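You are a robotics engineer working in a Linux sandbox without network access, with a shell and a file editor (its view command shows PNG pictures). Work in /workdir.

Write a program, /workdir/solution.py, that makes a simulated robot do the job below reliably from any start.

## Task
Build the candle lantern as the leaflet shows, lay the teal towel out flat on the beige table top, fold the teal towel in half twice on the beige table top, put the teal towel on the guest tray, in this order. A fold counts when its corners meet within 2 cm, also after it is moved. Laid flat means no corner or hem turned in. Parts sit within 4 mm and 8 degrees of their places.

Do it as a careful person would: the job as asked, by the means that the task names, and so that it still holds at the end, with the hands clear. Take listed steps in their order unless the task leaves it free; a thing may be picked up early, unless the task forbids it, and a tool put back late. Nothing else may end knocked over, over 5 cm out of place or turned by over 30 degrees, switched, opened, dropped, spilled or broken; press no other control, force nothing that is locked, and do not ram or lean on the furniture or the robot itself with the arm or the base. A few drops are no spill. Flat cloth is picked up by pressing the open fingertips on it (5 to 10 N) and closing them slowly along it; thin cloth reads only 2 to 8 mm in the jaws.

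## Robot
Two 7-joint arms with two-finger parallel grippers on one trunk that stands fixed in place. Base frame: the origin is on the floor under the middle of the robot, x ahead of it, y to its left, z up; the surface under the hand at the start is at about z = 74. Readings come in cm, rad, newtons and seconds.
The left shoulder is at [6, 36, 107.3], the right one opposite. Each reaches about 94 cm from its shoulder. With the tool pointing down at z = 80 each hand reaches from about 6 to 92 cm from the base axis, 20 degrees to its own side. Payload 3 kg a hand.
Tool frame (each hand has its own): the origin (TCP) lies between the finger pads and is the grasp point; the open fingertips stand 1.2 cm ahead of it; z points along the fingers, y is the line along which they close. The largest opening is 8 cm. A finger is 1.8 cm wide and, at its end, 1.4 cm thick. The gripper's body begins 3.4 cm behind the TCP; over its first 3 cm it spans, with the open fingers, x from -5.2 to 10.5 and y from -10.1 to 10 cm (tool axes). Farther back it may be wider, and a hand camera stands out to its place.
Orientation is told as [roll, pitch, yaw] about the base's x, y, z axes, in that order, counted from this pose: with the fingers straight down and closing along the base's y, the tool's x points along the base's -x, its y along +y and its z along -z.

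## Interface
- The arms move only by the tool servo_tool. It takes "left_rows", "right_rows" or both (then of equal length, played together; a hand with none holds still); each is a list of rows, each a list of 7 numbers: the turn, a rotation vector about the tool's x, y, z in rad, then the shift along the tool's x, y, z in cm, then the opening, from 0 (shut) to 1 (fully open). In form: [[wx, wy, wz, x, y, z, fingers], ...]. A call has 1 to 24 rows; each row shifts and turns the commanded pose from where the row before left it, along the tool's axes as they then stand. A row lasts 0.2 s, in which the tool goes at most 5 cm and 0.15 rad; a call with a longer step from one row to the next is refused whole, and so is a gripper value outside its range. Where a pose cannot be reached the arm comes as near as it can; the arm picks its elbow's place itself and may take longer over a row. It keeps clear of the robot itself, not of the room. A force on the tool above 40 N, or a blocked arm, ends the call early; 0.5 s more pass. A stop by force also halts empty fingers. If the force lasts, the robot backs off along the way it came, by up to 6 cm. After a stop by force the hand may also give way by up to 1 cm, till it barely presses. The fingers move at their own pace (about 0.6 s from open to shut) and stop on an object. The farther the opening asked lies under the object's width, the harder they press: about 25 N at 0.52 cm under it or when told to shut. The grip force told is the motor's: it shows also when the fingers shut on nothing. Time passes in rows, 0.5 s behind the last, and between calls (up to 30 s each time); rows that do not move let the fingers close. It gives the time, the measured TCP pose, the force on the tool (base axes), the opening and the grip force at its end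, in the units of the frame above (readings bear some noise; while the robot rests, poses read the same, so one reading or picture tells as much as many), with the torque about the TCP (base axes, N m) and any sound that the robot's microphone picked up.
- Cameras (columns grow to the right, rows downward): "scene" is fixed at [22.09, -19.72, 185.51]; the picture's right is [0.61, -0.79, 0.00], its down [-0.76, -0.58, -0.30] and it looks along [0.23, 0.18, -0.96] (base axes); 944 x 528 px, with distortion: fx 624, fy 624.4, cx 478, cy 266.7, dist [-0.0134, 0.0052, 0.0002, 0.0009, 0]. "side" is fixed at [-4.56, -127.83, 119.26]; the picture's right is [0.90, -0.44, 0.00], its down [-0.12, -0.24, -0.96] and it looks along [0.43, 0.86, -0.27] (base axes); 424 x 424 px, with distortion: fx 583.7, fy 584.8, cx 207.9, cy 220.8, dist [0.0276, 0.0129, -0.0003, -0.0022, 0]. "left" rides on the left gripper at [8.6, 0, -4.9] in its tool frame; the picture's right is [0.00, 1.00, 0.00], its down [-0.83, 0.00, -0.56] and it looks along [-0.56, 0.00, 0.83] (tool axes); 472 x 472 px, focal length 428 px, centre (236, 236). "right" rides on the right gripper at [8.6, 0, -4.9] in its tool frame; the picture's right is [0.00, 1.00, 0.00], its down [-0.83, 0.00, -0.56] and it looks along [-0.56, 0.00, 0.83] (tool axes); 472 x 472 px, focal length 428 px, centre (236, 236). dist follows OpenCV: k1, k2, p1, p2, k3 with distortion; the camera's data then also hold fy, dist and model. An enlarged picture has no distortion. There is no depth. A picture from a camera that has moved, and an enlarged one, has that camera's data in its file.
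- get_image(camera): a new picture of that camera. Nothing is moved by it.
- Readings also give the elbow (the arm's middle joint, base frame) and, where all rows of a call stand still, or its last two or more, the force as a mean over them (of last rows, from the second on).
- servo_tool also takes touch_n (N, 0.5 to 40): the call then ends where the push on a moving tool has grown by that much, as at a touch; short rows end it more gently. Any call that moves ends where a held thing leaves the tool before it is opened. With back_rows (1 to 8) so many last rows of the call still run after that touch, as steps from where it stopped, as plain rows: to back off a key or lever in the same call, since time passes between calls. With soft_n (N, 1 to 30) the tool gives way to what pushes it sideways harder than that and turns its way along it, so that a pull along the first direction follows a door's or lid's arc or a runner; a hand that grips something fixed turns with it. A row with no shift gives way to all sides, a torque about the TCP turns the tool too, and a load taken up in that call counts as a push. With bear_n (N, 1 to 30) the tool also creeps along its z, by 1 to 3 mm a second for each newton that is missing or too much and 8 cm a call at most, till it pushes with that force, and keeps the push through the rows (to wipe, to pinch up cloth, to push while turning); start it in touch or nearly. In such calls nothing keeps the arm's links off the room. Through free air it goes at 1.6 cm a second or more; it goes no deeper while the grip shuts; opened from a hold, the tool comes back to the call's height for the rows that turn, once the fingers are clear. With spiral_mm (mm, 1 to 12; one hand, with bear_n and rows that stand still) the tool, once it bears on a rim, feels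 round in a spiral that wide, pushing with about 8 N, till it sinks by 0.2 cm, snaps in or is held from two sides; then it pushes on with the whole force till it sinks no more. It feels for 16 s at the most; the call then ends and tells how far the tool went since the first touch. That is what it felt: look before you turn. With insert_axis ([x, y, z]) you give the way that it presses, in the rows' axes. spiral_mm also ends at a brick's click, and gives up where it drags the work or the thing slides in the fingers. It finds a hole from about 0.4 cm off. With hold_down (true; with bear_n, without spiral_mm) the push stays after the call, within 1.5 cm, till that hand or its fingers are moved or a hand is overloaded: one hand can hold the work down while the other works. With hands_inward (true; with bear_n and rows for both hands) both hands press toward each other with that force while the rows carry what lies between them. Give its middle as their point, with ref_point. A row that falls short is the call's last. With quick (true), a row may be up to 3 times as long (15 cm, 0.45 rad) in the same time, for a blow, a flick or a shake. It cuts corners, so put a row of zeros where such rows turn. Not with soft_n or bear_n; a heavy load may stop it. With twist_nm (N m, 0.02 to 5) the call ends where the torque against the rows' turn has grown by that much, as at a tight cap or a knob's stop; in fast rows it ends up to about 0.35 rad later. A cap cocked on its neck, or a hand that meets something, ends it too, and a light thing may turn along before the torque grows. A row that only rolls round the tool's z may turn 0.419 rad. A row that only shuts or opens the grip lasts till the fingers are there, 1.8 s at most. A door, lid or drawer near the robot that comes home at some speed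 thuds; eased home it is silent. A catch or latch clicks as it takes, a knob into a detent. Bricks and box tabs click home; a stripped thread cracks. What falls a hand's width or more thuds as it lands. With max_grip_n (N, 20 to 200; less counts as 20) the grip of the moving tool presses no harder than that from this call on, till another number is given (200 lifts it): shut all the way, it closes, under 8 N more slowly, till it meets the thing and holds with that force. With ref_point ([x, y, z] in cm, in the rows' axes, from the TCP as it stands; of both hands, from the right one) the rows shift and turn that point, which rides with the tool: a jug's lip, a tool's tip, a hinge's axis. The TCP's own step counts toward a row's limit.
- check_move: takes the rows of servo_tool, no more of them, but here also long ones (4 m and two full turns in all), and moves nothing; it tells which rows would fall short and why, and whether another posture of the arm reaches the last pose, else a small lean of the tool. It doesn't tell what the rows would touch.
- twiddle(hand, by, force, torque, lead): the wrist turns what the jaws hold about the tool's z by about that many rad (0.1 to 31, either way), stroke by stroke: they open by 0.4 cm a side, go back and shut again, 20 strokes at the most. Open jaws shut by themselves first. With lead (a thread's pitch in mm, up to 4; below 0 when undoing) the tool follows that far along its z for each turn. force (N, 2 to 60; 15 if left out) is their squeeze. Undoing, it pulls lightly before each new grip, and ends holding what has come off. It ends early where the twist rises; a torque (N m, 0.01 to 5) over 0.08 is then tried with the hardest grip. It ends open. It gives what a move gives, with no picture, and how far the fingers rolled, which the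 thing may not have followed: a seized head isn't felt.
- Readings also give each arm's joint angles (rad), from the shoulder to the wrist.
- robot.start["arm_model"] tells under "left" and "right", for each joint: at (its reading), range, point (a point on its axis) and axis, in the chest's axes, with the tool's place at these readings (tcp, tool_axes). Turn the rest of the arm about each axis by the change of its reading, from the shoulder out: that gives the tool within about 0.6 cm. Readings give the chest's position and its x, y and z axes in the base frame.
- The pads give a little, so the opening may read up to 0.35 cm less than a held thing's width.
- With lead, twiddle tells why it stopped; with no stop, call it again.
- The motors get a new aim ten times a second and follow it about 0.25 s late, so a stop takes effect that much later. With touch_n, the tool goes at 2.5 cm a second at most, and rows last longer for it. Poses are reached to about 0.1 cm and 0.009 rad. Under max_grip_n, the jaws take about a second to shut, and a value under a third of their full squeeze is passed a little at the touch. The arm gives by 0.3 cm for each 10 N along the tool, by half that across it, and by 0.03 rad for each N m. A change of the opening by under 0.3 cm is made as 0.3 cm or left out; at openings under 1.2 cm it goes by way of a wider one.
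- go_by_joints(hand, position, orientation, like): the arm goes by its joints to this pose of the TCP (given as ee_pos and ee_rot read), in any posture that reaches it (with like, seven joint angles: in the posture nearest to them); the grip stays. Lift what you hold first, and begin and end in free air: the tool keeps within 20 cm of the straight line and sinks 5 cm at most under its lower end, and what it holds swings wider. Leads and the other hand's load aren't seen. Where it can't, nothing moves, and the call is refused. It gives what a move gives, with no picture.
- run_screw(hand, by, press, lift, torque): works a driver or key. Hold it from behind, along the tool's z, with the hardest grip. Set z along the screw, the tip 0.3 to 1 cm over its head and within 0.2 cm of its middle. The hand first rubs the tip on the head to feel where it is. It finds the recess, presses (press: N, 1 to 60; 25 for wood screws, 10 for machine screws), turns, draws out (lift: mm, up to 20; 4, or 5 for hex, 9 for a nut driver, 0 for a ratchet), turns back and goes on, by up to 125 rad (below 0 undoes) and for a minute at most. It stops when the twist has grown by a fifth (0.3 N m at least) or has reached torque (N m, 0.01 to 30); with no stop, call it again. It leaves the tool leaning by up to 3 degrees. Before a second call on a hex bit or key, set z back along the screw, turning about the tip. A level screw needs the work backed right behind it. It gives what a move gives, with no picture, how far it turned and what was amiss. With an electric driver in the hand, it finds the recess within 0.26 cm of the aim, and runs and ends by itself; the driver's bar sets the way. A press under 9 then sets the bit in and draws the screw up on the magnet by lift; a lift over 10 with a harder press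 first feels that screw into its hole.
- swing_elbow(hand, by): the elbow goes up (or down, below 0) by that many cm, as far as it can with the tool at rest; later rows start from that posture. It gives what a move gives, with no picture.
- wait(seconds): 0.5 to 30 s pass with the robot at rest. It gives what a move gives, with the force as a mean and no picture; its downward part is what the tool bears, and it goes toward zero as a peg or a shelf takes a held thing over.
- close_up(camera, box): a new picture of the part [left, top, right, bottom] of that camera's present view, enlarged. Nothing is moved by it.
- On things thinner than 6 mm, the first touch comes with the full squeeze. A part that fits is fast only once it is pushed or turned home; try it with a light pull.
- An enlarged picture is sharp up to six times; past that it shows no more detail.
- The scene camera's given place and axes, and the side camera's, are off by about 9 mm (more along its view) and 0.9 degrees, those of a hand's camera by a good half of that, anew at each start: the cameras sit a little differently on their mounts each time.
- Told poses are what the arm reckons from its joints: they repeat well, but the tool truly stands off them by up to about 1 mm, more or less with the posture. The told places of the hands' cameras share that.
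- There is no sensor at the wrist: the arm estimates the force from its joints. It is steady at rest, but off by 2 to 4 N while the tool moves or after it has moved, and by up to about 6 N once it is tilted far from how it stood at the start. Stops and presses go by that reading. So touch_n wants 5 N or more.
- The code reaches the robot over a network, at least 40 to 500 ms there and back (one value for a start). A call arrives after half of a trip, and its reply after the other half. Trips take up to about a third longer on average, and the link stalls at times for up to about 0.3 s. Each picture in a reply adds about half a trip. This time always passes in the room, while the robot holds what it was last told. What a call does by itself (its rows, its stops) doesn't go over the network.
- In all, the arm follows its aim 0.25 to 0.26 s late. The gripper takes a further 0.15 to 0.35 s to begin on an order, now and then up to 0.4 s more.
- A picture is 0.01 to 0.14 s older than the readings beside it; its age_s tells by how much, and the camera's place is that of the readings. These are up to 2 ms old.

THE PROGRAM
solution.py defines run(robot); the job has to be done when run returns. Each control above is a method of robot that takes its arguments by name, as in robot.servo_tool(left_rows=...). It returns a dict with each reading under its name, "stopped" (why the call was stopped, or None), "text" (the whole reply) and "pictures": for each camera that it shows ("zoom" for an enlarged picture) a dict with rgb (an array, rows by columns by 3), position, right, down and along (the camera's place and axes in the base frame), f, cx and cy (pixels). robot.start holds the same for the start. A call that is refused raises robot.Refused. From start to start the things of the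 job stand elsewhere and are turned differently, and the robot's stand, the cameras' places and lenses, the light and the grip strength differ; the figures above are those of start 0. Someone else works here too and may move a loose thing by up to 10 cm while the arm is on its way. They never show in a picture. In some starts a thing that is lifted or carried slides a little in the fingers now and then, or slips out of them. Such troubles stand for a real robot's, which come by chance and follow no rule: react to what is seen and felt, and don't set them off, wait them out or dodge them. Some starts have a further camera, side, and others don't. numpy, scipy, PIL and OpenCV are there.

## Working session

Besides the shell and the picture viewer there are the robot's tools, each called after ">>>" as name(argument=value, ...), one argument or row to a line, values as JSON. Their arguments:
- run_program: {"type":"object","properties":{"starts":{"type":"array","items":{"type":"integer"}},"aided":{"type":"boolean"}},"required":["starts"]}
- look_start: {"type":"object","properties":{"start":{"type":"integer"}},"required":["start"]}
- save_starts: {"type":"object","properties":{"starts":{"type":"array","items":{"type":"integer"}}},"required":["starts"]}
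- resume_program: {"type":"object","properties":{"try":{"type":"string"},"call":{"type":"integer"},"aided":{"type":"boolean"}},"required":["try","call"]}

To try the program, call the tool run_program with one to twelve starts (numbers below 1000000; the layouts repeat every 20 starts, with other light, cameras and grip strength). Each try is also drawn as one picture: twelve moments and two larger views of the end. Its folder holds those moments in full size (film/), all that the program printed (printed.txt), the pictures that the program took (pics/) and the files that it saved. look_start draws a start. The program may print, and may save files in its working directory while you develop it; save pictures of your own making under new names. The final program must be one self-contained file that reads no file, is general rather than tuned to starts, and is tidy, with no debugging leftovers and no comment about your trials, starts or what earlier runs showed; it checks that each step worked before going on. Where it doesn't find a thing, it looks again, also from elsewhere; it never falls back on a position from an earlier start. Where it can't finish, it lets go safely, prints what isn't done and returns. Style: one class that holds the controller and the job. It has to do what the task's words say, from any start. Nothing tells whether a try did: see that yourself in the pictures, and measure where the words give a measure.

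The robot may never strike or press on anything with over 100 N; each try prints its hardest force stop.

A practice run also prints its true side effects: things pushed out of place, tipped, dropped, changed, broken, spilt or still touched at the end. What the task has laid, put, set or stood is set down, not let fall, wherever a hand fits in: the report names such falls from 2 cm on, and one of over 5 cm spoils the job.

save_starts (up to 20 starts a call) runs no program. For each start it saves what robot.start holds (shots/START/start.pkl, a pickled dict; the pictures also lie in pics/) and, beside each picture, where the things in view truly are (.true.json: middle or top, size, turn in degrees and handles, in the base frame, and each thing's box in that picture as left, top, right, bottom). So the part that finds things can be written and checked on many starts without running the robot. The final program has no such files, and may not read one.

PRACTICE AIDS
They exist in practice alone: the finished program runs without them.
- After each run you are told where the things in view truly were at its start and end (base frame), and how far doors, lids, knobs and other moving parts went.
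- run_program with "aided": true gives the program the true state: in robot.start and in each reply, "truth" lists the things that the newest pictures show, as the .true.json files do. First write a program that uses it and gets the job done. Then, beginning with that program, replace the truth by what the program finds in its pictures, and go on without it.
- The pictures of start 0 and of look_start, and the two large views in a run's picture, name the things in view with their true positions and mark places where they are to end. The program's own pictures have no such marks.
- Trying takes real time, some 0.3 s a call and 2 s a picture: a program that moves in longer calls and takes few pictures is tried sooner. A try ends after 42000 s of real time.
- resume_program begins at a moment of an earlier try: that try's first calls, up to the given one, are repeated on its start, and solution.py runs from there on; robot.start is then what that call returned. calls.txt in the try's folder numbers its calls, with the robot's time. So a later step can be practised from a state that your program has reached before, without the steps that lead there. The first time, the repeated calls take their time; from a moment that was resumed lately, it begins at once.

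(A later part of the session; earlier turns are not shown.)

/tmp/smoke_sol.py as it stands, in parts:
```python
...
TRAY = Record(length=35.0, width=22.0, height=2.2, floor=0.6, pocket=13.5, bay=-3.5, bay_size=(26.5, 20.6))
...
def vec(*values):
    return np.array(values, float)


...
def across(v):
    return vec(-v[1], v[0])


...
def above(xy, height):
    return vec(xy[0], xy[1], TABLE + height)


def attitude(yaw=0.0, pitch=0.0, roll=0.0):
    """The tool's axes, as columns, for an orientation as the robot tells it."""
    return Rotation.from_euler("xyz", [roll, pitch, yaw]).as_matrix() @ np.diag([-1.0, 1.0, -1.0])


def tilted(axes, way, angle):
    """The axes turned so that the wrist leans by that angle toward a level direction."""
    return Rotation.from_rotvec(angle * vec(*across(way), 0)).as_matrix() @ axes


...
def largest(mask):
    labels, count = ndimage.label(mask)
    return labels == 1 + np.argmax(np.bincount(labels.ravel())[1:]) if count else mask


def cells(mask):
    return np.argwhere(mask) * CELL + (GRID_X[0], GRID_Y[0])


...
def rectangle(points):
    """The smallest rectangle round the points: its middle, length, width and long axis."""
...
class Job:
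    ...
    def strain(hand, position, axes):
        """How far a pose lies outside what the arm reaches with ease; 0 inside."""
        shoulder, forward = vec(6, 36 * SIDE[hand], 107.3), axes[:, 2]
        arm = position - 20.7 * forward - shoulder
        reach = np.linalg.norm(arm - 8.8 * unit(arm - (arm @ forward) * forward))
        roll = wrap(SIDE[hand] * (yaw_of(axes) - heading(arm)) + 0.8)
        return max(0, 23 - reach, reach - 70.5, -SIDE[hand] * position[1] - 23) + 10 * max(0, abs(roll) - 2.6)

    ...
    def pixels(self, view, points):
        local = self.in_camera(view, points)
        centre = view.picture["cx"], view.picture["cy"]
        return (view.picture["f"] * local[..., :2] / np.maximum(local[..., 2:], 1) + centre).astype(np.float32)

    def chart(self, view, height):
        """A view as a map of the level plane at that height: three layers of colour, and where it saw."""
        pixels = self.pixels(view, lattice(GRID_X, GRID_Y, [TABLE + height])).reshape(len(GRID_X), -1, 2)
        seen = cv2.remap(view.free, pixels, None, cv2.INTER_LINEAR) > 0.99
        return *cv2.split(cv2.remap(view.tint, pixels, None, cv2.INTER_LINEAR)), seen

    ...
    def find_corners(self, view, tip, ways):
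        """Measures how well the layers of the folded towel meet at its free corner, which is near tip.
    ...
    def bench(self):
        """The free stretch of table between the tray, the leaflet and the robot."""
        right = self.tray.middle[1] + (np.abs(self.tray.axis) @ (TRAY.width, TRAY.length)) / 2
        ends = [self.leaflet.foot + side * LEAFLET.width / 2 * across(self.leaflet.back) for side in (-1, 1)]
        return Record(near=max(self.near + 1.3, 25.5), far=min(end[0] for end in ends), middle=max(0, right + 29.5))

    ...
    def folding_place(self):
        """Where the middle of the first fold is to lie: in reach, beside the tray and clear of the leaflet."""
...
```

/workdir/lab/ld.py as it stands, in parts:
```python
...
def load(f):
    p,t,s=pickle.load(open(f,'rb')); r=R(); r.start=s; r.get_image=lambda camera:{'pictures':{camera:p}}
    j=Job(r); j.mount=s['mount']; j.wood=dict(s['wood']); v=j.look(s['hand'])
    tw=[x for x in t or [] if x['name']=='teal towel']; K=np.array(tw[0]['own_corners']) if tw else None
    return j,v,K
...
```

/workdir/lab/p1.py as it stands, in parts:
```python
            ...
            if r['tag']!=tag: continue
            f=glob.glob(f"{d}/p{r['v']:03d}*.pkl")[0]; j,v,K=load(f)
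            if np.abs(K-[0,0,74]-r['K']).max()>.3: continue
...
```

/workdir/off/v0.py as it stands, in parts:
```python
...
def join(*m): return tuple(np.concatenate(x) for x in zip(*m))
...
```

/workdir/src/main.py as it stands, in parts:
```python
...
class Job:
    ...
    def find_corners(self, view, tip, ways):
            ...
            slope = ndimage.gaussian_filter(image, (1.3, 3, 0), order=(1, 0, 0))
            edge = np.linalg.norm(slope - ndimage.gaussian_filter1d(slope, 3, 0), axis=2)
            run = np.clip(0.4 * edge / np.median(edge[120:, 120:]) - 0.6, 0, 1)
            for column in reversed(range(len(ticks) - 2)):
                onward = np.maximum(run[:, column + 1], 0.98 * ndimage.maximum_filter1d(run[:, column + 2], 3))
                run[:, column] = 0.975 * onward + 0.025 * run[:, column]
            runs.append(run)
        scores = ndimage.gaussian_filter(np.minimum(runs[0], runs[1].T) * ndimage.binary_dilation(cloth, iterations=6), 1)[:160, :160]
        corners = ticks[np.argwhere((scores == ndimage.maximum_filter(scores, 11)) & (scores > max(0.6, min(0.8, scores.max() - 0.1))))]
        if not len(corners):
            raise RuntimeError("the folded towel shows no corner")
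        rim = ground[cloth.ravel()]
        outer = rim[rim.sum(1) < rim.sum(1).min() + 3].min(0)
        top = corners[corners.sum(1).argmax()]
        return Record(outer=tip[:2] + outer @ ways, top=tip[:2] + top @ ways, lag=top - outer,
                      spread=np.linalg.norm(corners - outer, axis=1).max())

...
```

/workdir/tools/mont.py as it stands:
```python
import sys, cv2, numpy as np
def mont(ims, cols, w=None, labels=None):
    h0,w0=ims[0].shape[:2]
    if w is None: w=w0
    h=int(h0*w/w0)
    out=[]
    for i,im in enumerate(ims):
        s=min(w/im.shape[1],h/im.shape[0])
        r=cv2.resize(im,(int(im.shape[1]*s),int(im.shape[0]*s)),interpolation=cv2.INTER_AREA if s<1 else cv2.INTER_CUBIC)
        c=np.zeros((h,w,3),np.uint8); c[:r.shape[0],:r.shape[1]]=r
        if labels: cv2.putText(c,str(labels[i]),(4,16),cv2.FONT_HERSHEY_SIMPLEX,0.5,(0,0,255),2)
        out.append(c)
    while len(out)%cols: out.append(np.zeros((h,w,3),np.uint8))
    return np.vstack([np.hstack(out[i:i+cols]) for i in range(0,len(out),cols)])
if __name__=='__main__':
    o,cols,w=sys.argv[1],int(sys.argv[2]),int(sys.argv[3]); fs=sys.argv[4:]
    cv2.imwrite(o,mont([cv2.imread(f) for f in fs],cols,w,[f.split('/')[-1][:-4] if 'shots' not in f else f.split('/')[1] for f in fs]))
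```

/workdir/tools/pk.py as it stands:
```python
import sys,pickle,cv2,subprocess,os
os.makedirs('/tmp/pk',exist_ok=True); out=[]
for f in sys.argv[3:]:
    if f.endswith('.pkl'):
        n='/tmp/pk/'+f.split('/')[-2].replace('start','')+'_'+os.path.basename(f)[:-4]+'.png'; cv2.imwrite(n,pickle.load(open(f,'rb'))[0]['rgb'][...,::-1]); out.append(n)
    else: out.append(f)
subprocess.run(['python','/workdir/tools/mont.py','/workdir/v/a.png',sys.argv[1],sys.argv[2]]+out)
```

```bash
cd /workdir && cat lab/ld.py lab/k1.py lab/k2.py | head -120; ls runs/044_start129 | grep -E 'p06[3-9]'
```

```text
import sys,pickle,glob,re,numpy as np,cv2
sys.path.insert(0,'/workdir/src'); import importlib, main as M
from main import *
class R: pass
def load(f):
    p,t,s=pickle.load(open(f,'rb')); r=R(); r.start=s; r.get_image=lambda camera:{'pictures':{camera:p}}
    j=Job(r); j.mount=s['mount']; j.wood=dict(s['wood']); v=j.look(s['hand'])
    tw=[x for x in t or [] if x['name']=='teal towel']; K=np.array(tw[0]['own_corners']) if tw else None
    return j,v,K
def looks(run):
    for d in sorted(glob.glob(f'/workdir/runs/{run}_start*')):
        for l in open(d+'/log.txt'):
            if m:=re.search(r' look_at_towel .*area (\d+) .* v(\d+)',l):
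                yield d.split('start')[1],int(m[2]),int(m[1]),glob.glob(f'{d}/p{int(m[2]):03d}*.pkl')[0]
def show(ims,cols,W=300,name='a'):
    ims=[cv2.resize(i,(W,W*i.shape[0]//i.shape[1]),interpolation=cv2.INTER_AREA) for i in ims]
    while len(ims)%cols: ims.append(ims[0]*0)
    cv2.imwrite(f'/workdir/v/{name}.png',np.vstack([np.hstack(ims[i:i+cols]) for i in range(0,len(ims),cols)]))
def img(v):
    im=v.picture['rgb'][:350,:,::-1].astype(np.float32); return np.ascontiguousarray(np.clip(im*170/np.percentile(im,80),0,255).astype(np.uint8))
from ld import *
import json
N={'cup':'brass candle cup','candle':'votive candle','chimney':'amber glass chimney'}
# calibrations of the left camera: fitted mount and the error of the sightings against the truth
for d in sorted(glob.glob('/workdir/runs/04[2-4]_start*')):
    L=open(d+'/log.txt').read().split('\n')
    cal=[l.split('-> ')[1] for l in L if 'calibrate left' in l]
    out=[]
    for i,l in enumerate(L):
        m=re.search(r'sight_ring left -> \(\[(\S+) (\S+) (\S+)\] v(\d+)',l)
        if not m: continue
        n=int(m[4]); f=glob.glob(f'{d}/p{n+1:03d}_pick_l.pkl')
        if not f: continue
        rim=vec(*map(float,m.groups()[:3])); name={76.2:'cup',79.2:'candle',82.4:'chimney'}[round(rim[2],1)]
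        p,t,s=pickle.load(open(f[0],'rb')); T=[x for x in t if x['name']==N[name]]
        j,v,_=load(f[0]); c,sc=j.fit_ring(v,PARTS[name].radii,rim,1.0)
        if T and np.linalg.norm(rim[:2]-T[0]['centre'][:2])<1: out.append(f"{name[:3]} far{(rim[:2]-T[0]['centre'][:2]).round(2)} near{(c[:2]-T[0]['centre'][:2]).round(2)} s{sc:.2f}")
    print(d[-12:],cal[-1][:50] if cal else None,' | '.join(out[:2]))
from ld import *
N={'cup':'brass candle cup','candle':'votive candle','chimney':'amber glass chimney'}
rng=np.random.default_rng(0); P={n:[] for n in N}; Q={n:[] for n in N}
for d in sorted(glob.glob('/workdir/runs/04[2-4]_start*')):
    L=open(d+'/log.txt').read().split('\n'); seen=set()
    for i,l in enumerate(L):
        m=re.search(r'sight_ring (left|right) -> \(\[(\S+) (\S+) (\S+)\] v(\d+)',l)
        if not m: continue
        n=int(m[5]); f=glob.glob(f'{d}/p{n+1:03d}_pick_?.pkl')
        if not f: continue
        rim=vec(*map(float,m.groups()[1:4])); name={76.2:'cup',79.2:'candle',82.4:'chimney'}[round(rim[2],1)]
        if (name,m[1]) in seen: continue
        p,t,s=pickle.load(open(f[0],'rb')); T=[x for x in t if x['name']==N[name]]
        if not T or T[0].get('tilt',0)%180>10: continue
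        seen.add((name,m[1])); j,v,_=load(f[0]); c,sc=j.fit_ring(v,PARTS[name].radii,rim,1.0,1.2); off=np.linalg.norm(rim[:2]-T[0]['centre'][:2])
        if off<1:
            P[name].append((sc,np.linalg.norm((c-rim)[:2]),c[2]-rim[2],d[-7:]+m[1][0]))
            r=rng.uniform(1.6,5); a=rng.uniform(0,6.28); g=rim+(r*math.cos(a),r*math.sin(a),0); c,sc=j.fit_ring(v,PARTS[name].radii,g,1.0,1.2); Q[name].append((sc,np.linalg.norm((c-g)[:2]),r))
        else: print('moved',d[-7:],name,round(off,1),round(sc,2),np.linalg.norm((c-rim)[:2]).round(2))
for n in N:
    print(n,len(P[n]),'low',[(round(a,2),round(b,2),round(c,2),d) for a,b,c,d in sorted(P[n])[:3]],'far',[(round(a,2),round(b,2),round(c,2),d) for a,b,c,d in sorted(P[n],key=lambda x:-x[1])[:3]])
    print('   neg',[tuple(round(float(x),2) for x in q) for q in sorted(Q[n])[::-1][:8]])
p063_square_up_r.pkl
p064_square_up_r.pkl
p065_look_at_towel_r.pkl
p066_look_at_towel_r.pkl
p067_square_up_r.pkl
p068_square_up_r.pkl
p069_square_up_r.pkl
```

```bash
cd /workdir && python3 tools/pk.py 3 400 runs/044_start129/p063*.pkl runs/044_start129/p064*.pkl runs/044_start129/p067*.pkl runs/044_start133/p075*.pkl runs/044_start133/p076*.pkl runs/044_start133/p082*.pkl
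```

```text
(no output)
```

View /workdir/v/a.png

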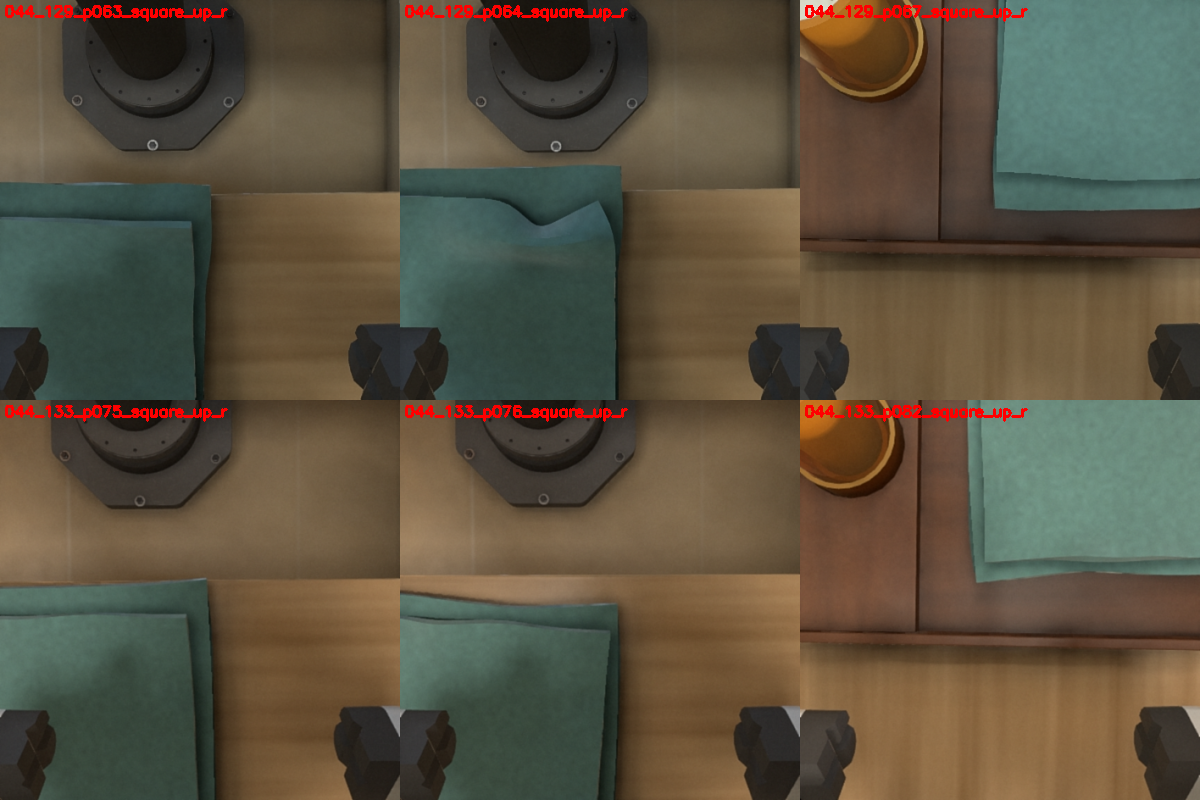

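```bash
cd /workdir && cat > lab/k3.py <<'E'
from ld import *
import json,inspect,textwrap
src=textwrap.dedent(inspect.getsource(Job.find_corners)).replace("    corners = ticks[","    self.dbg=scores,ticks\n    corners = ticks[")
exec(src,M.__dict__); Job.find_corners=M.find_corners
for d in sorted(glob.glob('/workdir/runs/044_start*')):
    for l in open(d+'/log.txt'):
        if not l.startswith('DATA'): continue
        r=json.loads(l[5:])
        if r['tag']!='meas': continue
        j,v,K=load(glob.glob(f"{d}/p{r['v']:03d}*.pkl")[0]); u=vec(*r['u']); ways=np.array([u,-across(u)]); tip=above(r['tip'],r['floor']+2)
        c=j.find_corners(v,tip,ways); s,t=j.dbg; L=np.array(r['K'])[r['O']]; o=(c.outer-tip[:2])@ways.T
        pk=np.argwhere((s==ndimage.maximum_filter(s,11))&(s>.25)); pk=sorted(pk,key=lambda p:-s[tuple(p)])[:7]
        print(d[-3:],r['v'],'L4',((L[3,:2]-c.outer)@ways.T).round(1),'|',' '.join(f"{(t[p]-o).round(1)}{s[tuple(p)]:.2f}" for p in pk))
E
cd lab && python3 k3.py
```

```text
120 185 L4 [2.5 0.8] | [2.3 0.4]0.96 [1.4 0.1]0.96 [1.1 1.4]0.70 [0.1 2. ]0.69 [2.6 1.8]0.56 [4.5 3.9]0.44 [4.4 2.9]0.42
120 186 L4 [1.8 1.4] | [1.2 0.2]0.97 [1.7 0.8]0.87 [2.2 1.1]0.78 [2.4 0.5]0.71 [0.2 2. ]0.65 [1.6 4.8]0.55 [3.9 1. ]0.53
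123 59 L4 [3.4 2.5] | [ 0.1 -0. ]0.99 [3.2 2.5]0.96 [3.  0.8]0.68 [ 2.9 -0.1]0.64 [2.8 4.7]0.53 [0.9 2.4]0.53 [0.9 3.3]0.51
128 57 L4 [2.4 0.8] | [2.1 0.6]0.99 [0.2 0.1]0.98 [0.4 1.5]0.68 [ 3.7 -0.2]0.51 [3.9 0.9]0.50 [1.7 3.2]0.47 [4.  2.7]0.46
128 58 L4 [1.6 1.3] | [0.1 0.3]0.99 [1.6 1.2]0.83 [1.5 0. ]0.71 [5.6 4.5]0.58 [5.7 4.8]0.57 [4.5 4.2]0.50 [4.4 4.8]0.48
128 59 L4 [2.2 0.7] | [0.2 0.2]0.97 [1.9 0.2]0.95 [3.6 0.5]0.58 [ 3.9 -0.2]0.52 [3.  4.2]0.50 [1.7 4.3]0.49 [1.5 5. ]0.47
128 60 L4 [2.2 0.5] | [2.  0.1]0.96 [0.3 0.5]0.94 [5.1 5. ]0.53 [0.  2.6]0.51 [1.1 1.9]0.50 [3.6 0.6]0.50 [3.  2.7]0.47
128 61 L4 [1.9 1. ] | [0.1 0.6]0.95 [1.8 0.8]0.82 [4.9 4.5]0.57 [5.5 4.5]0.56 [5.5 4. ]0.50 [5.1 3.5]0.49 [ 4.5 -0.2]0.49
128 62 L4 [1.7 0.6] | [1.6 0.4]0.92 [0.5 1. ]0.85 [3.6 0.5]0.54 [ 3.8 -0.1]0.53 [2.8 4.5]0.52 [5.4 4.1]0.46 [2.1 2.1]0.45
128 65 L4 [ 2.2 -0.1] | [2.1 0.2]0.97 [0.3 0.4]0.96 [4.1 0.6]0.54 [3.5 1. ]0.50 [4.3 1.5]0.49 [ 3.6 -0.2]0.48 [1.2 2. ]0.47
128 66 L4 [1.8 0.6] | [0.2 0.6]0.96 [2.  0.7]0.86 [ 3.7 -0.2]0.58 [2.7 3.7]0.58 [5.3 4.4]0.57 [3.7 0.6]0.57 [2.2 1.7]0.57
128 67 L4 [2.  0.6] | [2.  0.7]0.91 [0.3 1.1]0.90 [-0.2  2.3]0.61 [3.9 0.7]0.60 [0.5 2.5]0.60 [1.5 2.8]0.59 [1.  2.6]0.58
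129 63 L4 [2.  0.9] | [2.2 1.1]1.00 [0.2 0.2]0.99 [0.5 1.2]0.77 [3.7 1.5]0.51 [3.  3.7]0.51 [-0.   4.4]0.47 [3.9 2.9]0.47
129 64 L4 [2.  1.1] | [0.  0.3]0.99 [2.  0.9]0.79 [2.  1.4]0.79 [3.9 1. ]0.73 [0.6 1.1]0.72 [ 1.7 -0.1]0.66 [4.  0.2]0.65
129 67 L4 [1.8 0.1] | [0.2 0.3]1.00 [1.7 0.3]0.99 [1.  3.1]0.64 [1.2 1.7]0.64 [2.6 2.8]0.56 [1.7 2.5]0.56 [0.1 1.7]0.55
129 68 L4 [1.5 0.5] | [0.2 0.3]0.99 [1.9 0.8]0.82 [3.7 0.7]0.67 [0.3 4.4]0.64 [4.4 0.6]0.62 [1.1 1.7]0.59 [1.5 1.7]0.57
129 69 L4 [1.6 0.4] | [0.4 0.6]0.96 [2.1 0.7]0.89 [2.4 4.4]0.61 [5.3 4.6]0.57 [3.9 0.7]0.57 [0.6 4.9]0.55 [0.3 4.3]0.55
133 75 L4 [1.8 1.1] | [0.  0.1]1.00 [1.8 1.2]0.99 [ 2.4 -0.2]0.78 [ 1.4 -0.1]0.76 [0.6 1.6]0.75 [ 4.7 -0.3]0.49 [ 3.8 -0.1]0.48
133 76 L4 [1.4 0.3] | [0.1 0.2]1.00 [1.3 0.5]0.97 [1.9 3.6]0.48 [1.2 2.8]0.46 [1.3 3.5]0.44 [ 3.2 -0.2]0.39 [3.3 0.4]0.38
133 77 L4 [1.5 0.2] | [0. 0.]0.99 [1.5 0.4]0.98 [ 5.  -0.1]0.57 [5.1 0.5]0.57 [1.1 2.6]0.50 [1.  3.4]0.50 [2.8 3.6]0.48
133 80 L4 [1.3 0.4] | [0.2 0.1]1.00 [1.6 0.3]0.99 [1.1 3.6]0.64 [2.  3.6]0.64 [-0.   4.1]0.58 [3.  3.6]0.50 [ 3.4 -0.1]0.47
133 81 L4 [1.3 0.5] | [1.7 0.7]0.99 [-0.   0.3]0.99 [1.2 0.4]0.98 [ 5.2 -0.1]0.57 [ 5.6 -0.1]0.53 [1.3 3.7]0.51 [2.1 3.6]0.50
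133 82 L4 [0.6 0.7] | [0.2 0.3]0.99 [1.  0.6]0.99 [1.6 3.7]0.50 [1.  3.6]0.49 [2.4 3.8]0.45 [0. 4.]0.43 [1.6 5.2]0.41
138 55 L4 [2.3 0.5] | [-0.   0.3]1.00 [1.9 0.3]1.00 [-0.1  2. ]0.61 [0.7 2.2]0.57 [ 3.9 -0.2]0.54 [4. 1.]0.53 [3.  2.8]0.53
138 56 L4 [1.9 0.5] | [1.7 0.3]0.99 [0.2 0.4]0.99 [ 3.8 -0.2]0.63 [3.5 1. ]0.58 [0.1 1.9]0.52 [3.2 2.9]0.48 [3.8 3.1]0.48
138 57 L4 [1.6 0.6] | [0.  0.4]0.99 [1.4 0.5]0.99 [3.3 1.1]0.62 [5.1 5. ]0.60 [ 3.2 -0.2]0.53 [ 4.4 -0.2]0.53 [0.1 2.1]0.49
138 60 L4 [1.9 0.3] | [0.  0.5]0.99 [1.8 0.6]0.99 [1.  0.4]0.81 [0.7 1.5]0.66 [3.7 1. ]0.60 [-0.  2.]0.56 [4. 0.]0.53
138 61 L4 [1.1 0.6] | [1.1 0.7]0.99 [0.3 0.6]0.99 [1.4 0.1]0.88 [4.8 4.9]0.64 [3.  1.3]0.62 [3.6 4.9]0.54 [3.3 2.9]0.53
138 62 L4 [1.3 0.2] | [1.1 0.6]0.99 [1.6 0.6]0.99 [1.5 0. ]0.99 [0.2 0.6]0.98 [3.2 1. ]0.62 [5.  4.8]0.62 [3.4 0.3]0.61
```

```bash
cd /workdir && cat > lab/k4.py <<'E'
from ld import *
def jobs():
    seen={}
    for d in sorted(glob.glob('/workdir/runs/04[1-4]_start*')):
        n=int(d.split('start')[1])%20; s=open(d+'/log.txt').read()
        try:
            tr=re.findall(r'find_tray .*middle=\[(\S+) (\S+)\].*axis=\[(\S+) (\S+)\]',s)[-1]; e=re.findall(r'near (\S+) wall (\S+)',s)[-1]; lf=re.findall(r'foot=\[(\S+) (\S+)\] back=\[(\S+) (\S+)\]',s)[-1]
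        except IndexError: continue
        j=Job.__new__(Job); tr=list(map(float,tr)); lf=list(map(float,lf)); j.tray=Record(middle=vec(*tr[:2]),axis=vec(*tr[2:])); j.near,j.wall=map(float,e); j.leaflet=Record(foot=vec(*lf[:2]),back=vec(*lf[2:])); j.places={}; j.pocket=above(j.tray.middle+13.5*j.tray.axis,1.55); seen[n]=j
    return dict(sorted(seen.items()))
if __name__=='__main__':
  for n,j in jobs().items():
    x,y=j.folding_place(); out=[]
    for roll in(-.1,-.25,-.4):
        out.append(' '.join(f"{max(j.strain('left',above((x+11.55,y+b),h),tilted(attitude(-.05,p),vec(0,1),max(roll,-m))) for b,h,m in((15,19.9,1.2),(10,13.3,1),(5,7.5,.7),(2,4.6,.35),(0,3,.2))):.1f}" for p in(.05,.15,.25)))
    print(n,f'near {j.near:.0f} place {x} {y:.1f} bench {j.bench.middle:.1f} |',' | '.join(out))
E
cd lab && python3 k4.py; grep -h SHORT ../runs/044_start*/log.txt | cut -c1-170 | head -20
```

```text
0 near 28 place 51.0 -9.4 bench 0.0 | 0.0 0.0 0.0 | 0.0 0.0 0.8 | 0.0 0.0 1.5
1 near 29 place 47.5 -9.5 bench 0.0 | 0.0 0.0 0.0 | 0.0 0.0 0.0 | 0.0 0.0 0.0
2 near 23 place 41.5 0.4 bench 2.1 | 0.0 0.0 0.0 | 0.0 0.0 0.0 | 0.0 0.0 0.0
3 near 38 place 53.5 -9.5 bench 0.0 | 0.0 0.0 1.4 | 0.0 1.0 2.7 | 0.0 1.7 3.4
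4 near 24 place 44.5 -8.8 bench 7.2 | 0.0 0.0 0.0 | 0.0 0.0 0.0 | 0.0 0.0 0.0
5 near 37 place 55.5 -9.5 bench 2.5 | 0.0 1.3 3.1 | 0.9 2.6 4.4 | 1.5 3.3 5.1
6 near 38 place 56.0 -9.0 bench 2.0 | 0.0 1.4 3.2 | 0.9 2.7 4.5 | 1.5 3.3 5.1
7 near 33 place 51.5 -9.4 bench 2.1 | 0.0 0.0 0.0 | 0.0 0.0 1.1 | 0.0 0.1 1.9
8 near 23 place 41.5 -8.9 bench 7.3 | 0.0 0.0 0.0 | 0.0 0.0 0.0 | 0.0 0.0 0.0
9 near 33 place 48.0 -9.4 bench 0.0 | 0.0 0.0 0.0 | 0.0 0.0 0.0 | 0.0 0.0 0.0
10 near 33 place 51.5 -9.4 bench 0.0 | 0.0 0.0 0.0 | 0.0 0.0 1.1 | 0.0 0.1 1.9
11 near 34 place 52.5 -8.9 bench 7.1 | 0.0 0.0 0.3 | 0.0 0.0 1.6 | 0.0 0.5 2.3
12 near 33 place 51.5 -9.5 bench 2.2 | 0.0 0.0 0.0 | 0.0 0.0 1.2 | 0.0 0.1 1.9
13 near 43 place 58.0 -6.3 bench 6.7 | 0.0 1.5 3.3 | 0.9 2.7 4.5 | 1.5 3.3 5.2
14 near 42 place 59.5 -3.8 bench 0.0 | 0.0 1.4 3.3 | 0.7 2.5 4.4 | 1.2 3.1 5.0
15 near 38 place 56.5 -8.0 bench 7.0 | 0.0 1.2 3.0 | 0.7 2.5 4.3 | 1.3 3.1 4.9
16 near 32 place 51.0 -9.5 bench 2.0 | 0.0 0.0 0.0 | 0.0 0.0 0.8 | 0.0 0.0 1.5
18 near 38 place 56.5 -8.3 bench 0.0 | 0.0 1.4 3.2 | 0.9 2.6 4.4 | 1.5 3.3 5.1
19 near 28 place 45.0 -0.3 bench 0.0 | 0.0 0.0 0.0 | 0.0 0.0 0.0 | 0.0 0.0 0.0
   SHORT left ['spread_by_edge'] [30.5 20.3 84.6] [30.5 20.3 83.3] [-0.44, -0.274, 1.283, 2.998, 0.883, 0.337, -1.588]
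   SHORT right ['spread_by_edge'] [30.4 -20.3 84.7] [30.6 -20.2 80.7] [0.564, 0.012, 0.005, 3.032, -0.007, 0.105, -0.986]
   SHORT left ['set_down'] [51.4 12.6 77.8] [51.6 12.3 79.2] [0.36, 0.433, 0.099, 2.344, -0.159, 0.342, 0.599]
   SHORT left ['trail'] [56.4 -16.0 130.0] [56.7 -14.7 129.5] [0.379, 0.243, 0.621, 1.47, -0.942, 1.061, 1.199]
   SHORT left ['trail'] [56.4 -16.0 130.0] [56.0 -14.8 128.1] [0.213, 0.297, 0.864, 1.478, -1.051, 1.152, 1.344]
   SHORT left ['set_down'] [51.2 13.5 77.8] [51.5 13.4 79.4] [0.677, 0.421, -0.19, 2.438, 0.0, 0.148, 0.506]
   SHORT left ['stand_up'] [92.8 36.5 90.6] [82.4 29.9 99.1] [0.098, 1.161, 0.152, 0.415, -0.335, 1.714, -0.805]
   SHORT left ['stand_up'] [91.6 33.6 88.2] [82.3 29.9 99.0] [0.099, 1.164, 0.152, 0.414, -0.335, 1.716, -0.803]
   SHORT left ['stand_up'] [91.6 33.6 81.2] [82.5 30.0 98.4] [0.094, 1.145, 0.145, 0.464, -0.326, 1.684, -0.798]
   SHORT left ['set_down'] [60.2 14.0 90.3] [60.1 13.9 88.5] [-0.545, 1.114, 1.36, 1.948, -1.574, 1.702, -3.646]
   SHORT left [] [58.0 41.2 118.0] [60.1 14.1 88.9] [-0.532, 1.051, 1.326, 1.95, -1.527, 1.656, -3.649]
   SHORT left [] [58.0 35.8 118.0] [60.6 11.8 91.5] [-0.483, 1.018, 1.34, 1.904, -1.504, 1.672, -3.646]
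   SHORT right ['trail'] [59.6 16.0 130.0] [60.2 13.9 127.7] [0.597, 0.288, 0.323, 1.412, -0.866, 1.028, 1.211]
   SHORT left ['trail'] [59.6 -16.0 130.0] [59.8 -14.8 129.5] [0.489, 0.3, 0.471, 1.384, -0.92, 1.035, 1.148]
   SHORT right ['trail'] [59.6 16.0 130.0] [60.1 13.4 129.1] [0.483, 0.253, 0.422, 1.449, -0.838, 0.967, 1.059]
   SHORT left ['trail'] [59.6 -16.0 130.0] [59.2 -14.9 128.2] [0.539, 0.298, 0.429, 1.401, -0.927, 1.065, 1.251]
   SHORT left ['trail'] [59.6 -16.0 130.0] [59.5 -14.6 128.9] [0.59, 0.286, 0.351, 1.396, -0.881, 1.035, 1.192]
   SHORT left ['trail'] [59.6 -16.0 130.0] [59.7 -14.7 129.1] [0.639, 0.286, 0.29, 1.389, -0.866, 1.028, 1.187]
   SHORT right ['trail'] [59.6 16.0 130.0] [60.0 13.6 129.0] [0.356, 0.281, 0.593, 1.435, -0.909, 1.011, 1.096]
   SHORT right ['trail'] [56.2 16.0 130.0] [56.6 13.8 128.1] [0.258, 0.22, 0.723, 1.546, -0.948, 1.012, 1.204]
```

```bash
cd /workdir && cat > lab/k5.py <<'E'
import glob,pickle,numpy as np,re
# which things jump between two pictures without a hand near them
for d in sorted(glob.glob('/workdir/runs/04[0-4]_start*')):
    last={}; out=[]
    for f in sorted(glob.glob(d+'/p*.pkl')):
        p,t,s=pickle.load(open(f,'rb'))
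        for x in t or []:
            if x['name'] in('guest tray','leaflet') and 'centre' in x:
                c=np.array(x['centre'])
                if x['name'] in last and np.linalg.norm(c-last[x['name']])>.6: out.append(f"{x['name']} {f.split('/')[-1][:22]} {(c-last[x['name']]).round(1)}")
                last[x['name']]=c
    if out: print(d[-12:],out)
E
cd lab && time python3 k5.py
```

```text
/041_start70 ['leaflet p060_look_at_towel_r.p [ 1.  -0.1  0. ]']
043_start105 ['guest tray p098_trail_l.pkl [ 1.8 -0.7  0. ]']
044_start126 ['leaflet p093_search_l.pkl [0.7 0.  0. ]']
real	0m8.691s
user	0m0.413s
sys	0m1.686s
```

```bash
cd /workdir && grep -n -B14 -A3 'v98\|trail' runs/043_start105/log.txt | grep -v DATA | cut -c1-210 | sed -n '/put_on_tray/,$p' | head -24; cat > lab/k6.py <<'E'
from ld import *
ims=[]
for d in sorted(glob.glob('/workdir/runs/04[34]_start*')):
    n=0
    for f in sorted(glob.glob(d+'/p*look_at_towel_r.pkl'))[1:]:
        p,t,s=pickle.load(open(f,'rb')); T={x['name']:x for x in t or []}
        if 'guest tray' not in T or 'amber glass chimney' not in T: continue
        c=vec(*T['guest tray']['centre'])
        if np.linalg.norm(c[:2]+(13.5,0)-T['amber glass chimney']['centre'][:2])>3: continue
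        j,v,K=load(f); px=j.pixels(v,np.array([above(c[:2]+(a,b),2) for a in(-18,18) for b in(-12,12)]))
        if px.min()<0 or px[:,0].max()>472 or px[:,1].max()>420: continue
        red,blue,light,seen=j.chart(v,TRAY.height)
        dark = ndimage.binary_closing(seen & (red + blue > 0.13) & (red > 0) & (light < -0.35), iterations=2)
        dark = largest(ndimage.binary_opening(ndimage.binary_fill_holes(dark), iterations=3)); r=rectangle(cells(dark))
        print(d[-7:],f[-24:-20],(r.middle-c[:2]).round(1),round(r.length,1),round(r.width,1)); n+=1
        if n>1: break
E
cd lab && python3 k6.py
```

```text
142-787s #369 put_on_tray  -> None 
144-797s #375 look_at_towel  -> towel(area 363 24.6x17.0 at [56.0 -39.0] ax [-0.99 0.12] tips [69 -33]109 [66 -49]124 [44 -33]125 [46 -46]131 [47 -31]142) v96 T [68.4 -32.0 1.6] [66.7 -33.4 1.4] [66.7 -33.6 0.9
145-797s #375 lies_flat  -> False 
146-797s #375 long_edge  -> None 
147-   !! #380 stopped in row 11 (right hand): the held thing left the tool; the commanded pose is now the measured one
148-813s #382   pinch 5.0 -> () [67.7 -30.9 1.8] [66.3 -32.6 1.4] [66.3 -32.8 0.9] [65.8 -32.6 3.5] open 0.26 | R[47.5 -33.8 79.0] g0.74 f[-1 -1 -2]
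149-813s #382  take_tip right -> -1.57 
150:855s #397  trail right -> (point=[52.20 2.00] inward=[0.07 -1.00] angle=116.98) 
151-873s #403   pinch 6.0 -> () [61.2 -20.3 0.3] [52.7 1.9 4.2] [50.3 -1.0 0.8] [59.2 -23.3 0.9] open 0.36 | L[52.4 -0.9 77.3] g0.38 f[0 0 -1] R[55.2 -28.9 83.3] g0.67 f[-2 0 -2]
152-873s #403  take_tip left -> 0.00 
153-879s #405  stretch 28.7 -> 33.44  | L[61.6 19.2 108.0] g0.38 f[1 -3 -0] R[61.6 -14.2 108.0] g0.64 f[-2 3 -3]
154-884s #407  release 5.0 -> None [61.6 18.3 13.0] [61.9 22.0 40.9] [69.6 26.7 0.3] [60.6 8.0 1.2] open 0.17 | L[61.7 19.2 114.0] g0.38 f[-1 2 -1] R[61.6 -8.3 100.2] g5.02 f[-0 -0 -2]
155:899s #413  trail left -> (point=[62.40 -0.80] inward=[-0.58 0.81] angle=106.42) 
156-914s #419   pinch 6.0 -> () [49.4 32.1 0.3] [52.8 31.4 25.7] [55.2 19.1 0.3] [61.7 0.2 4.3] open 0.39 | L[55.3 31.3 98.5] g0.38 f[0 0 -1] R[60.5 1.8 76.9] g0.42 f[-0 0 -2]
157-914s #419  take_tip right -> -3.14 
158-923s #421  stretch 36.9 -> 53.64  | L[61.7 29.3 107.9] g0.38 f[-1 -3 0] R[61.8 -24.4 107.9] g0.38 f[-1 6 -2]Traceback (most recent call last):
  File "/workdir/lab/k6.py", line 8, in <module>
    c=vec(*T['guest tray']['centre'])
           ~~~~~~~~~~~~~~~^^^^^^^^^^
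KeyError: 'centre'
```

```bash
cd /workdir/lab && sed -i "s/T={x\['name'\]:x for x in t or \[\]}/T={x['name']:x for x in t or [] if 'centre' in x}/" k6.py && python3 k6.py
```

```text
tart102 p056 [-0.3  0.1] 34.4 22.0
tart103 p061 [-0.4 -0.1] 34.6 22.2
tart105 p093 [-0.3 -0.2] 34.6 22.0
tart106 p064 [-0.2 -0. ] 34.6 22.0
tart107 p060 [-0.2  0.1] 34.6 22.2
tart110 p068 [-0.1  0.1] 34.7 22.2
tart114 p079 [-0.2 -0.2] 34.6 22.0
tart128 p064 [-0.3  0.1] 34.4 22.2
tart129 p066 [-0.3 -0.1] 34.6 22.1
tart133 p079 [-0.3 -0.3] 34.6 22.2
tart133 p083 [-0.2 -0.4] 34.6 22.0
tart138 p059 [-0.4 -0.2] 34.6 22.0
tart138 p063 [-0.4 -0.2] 34.6 22.0
```

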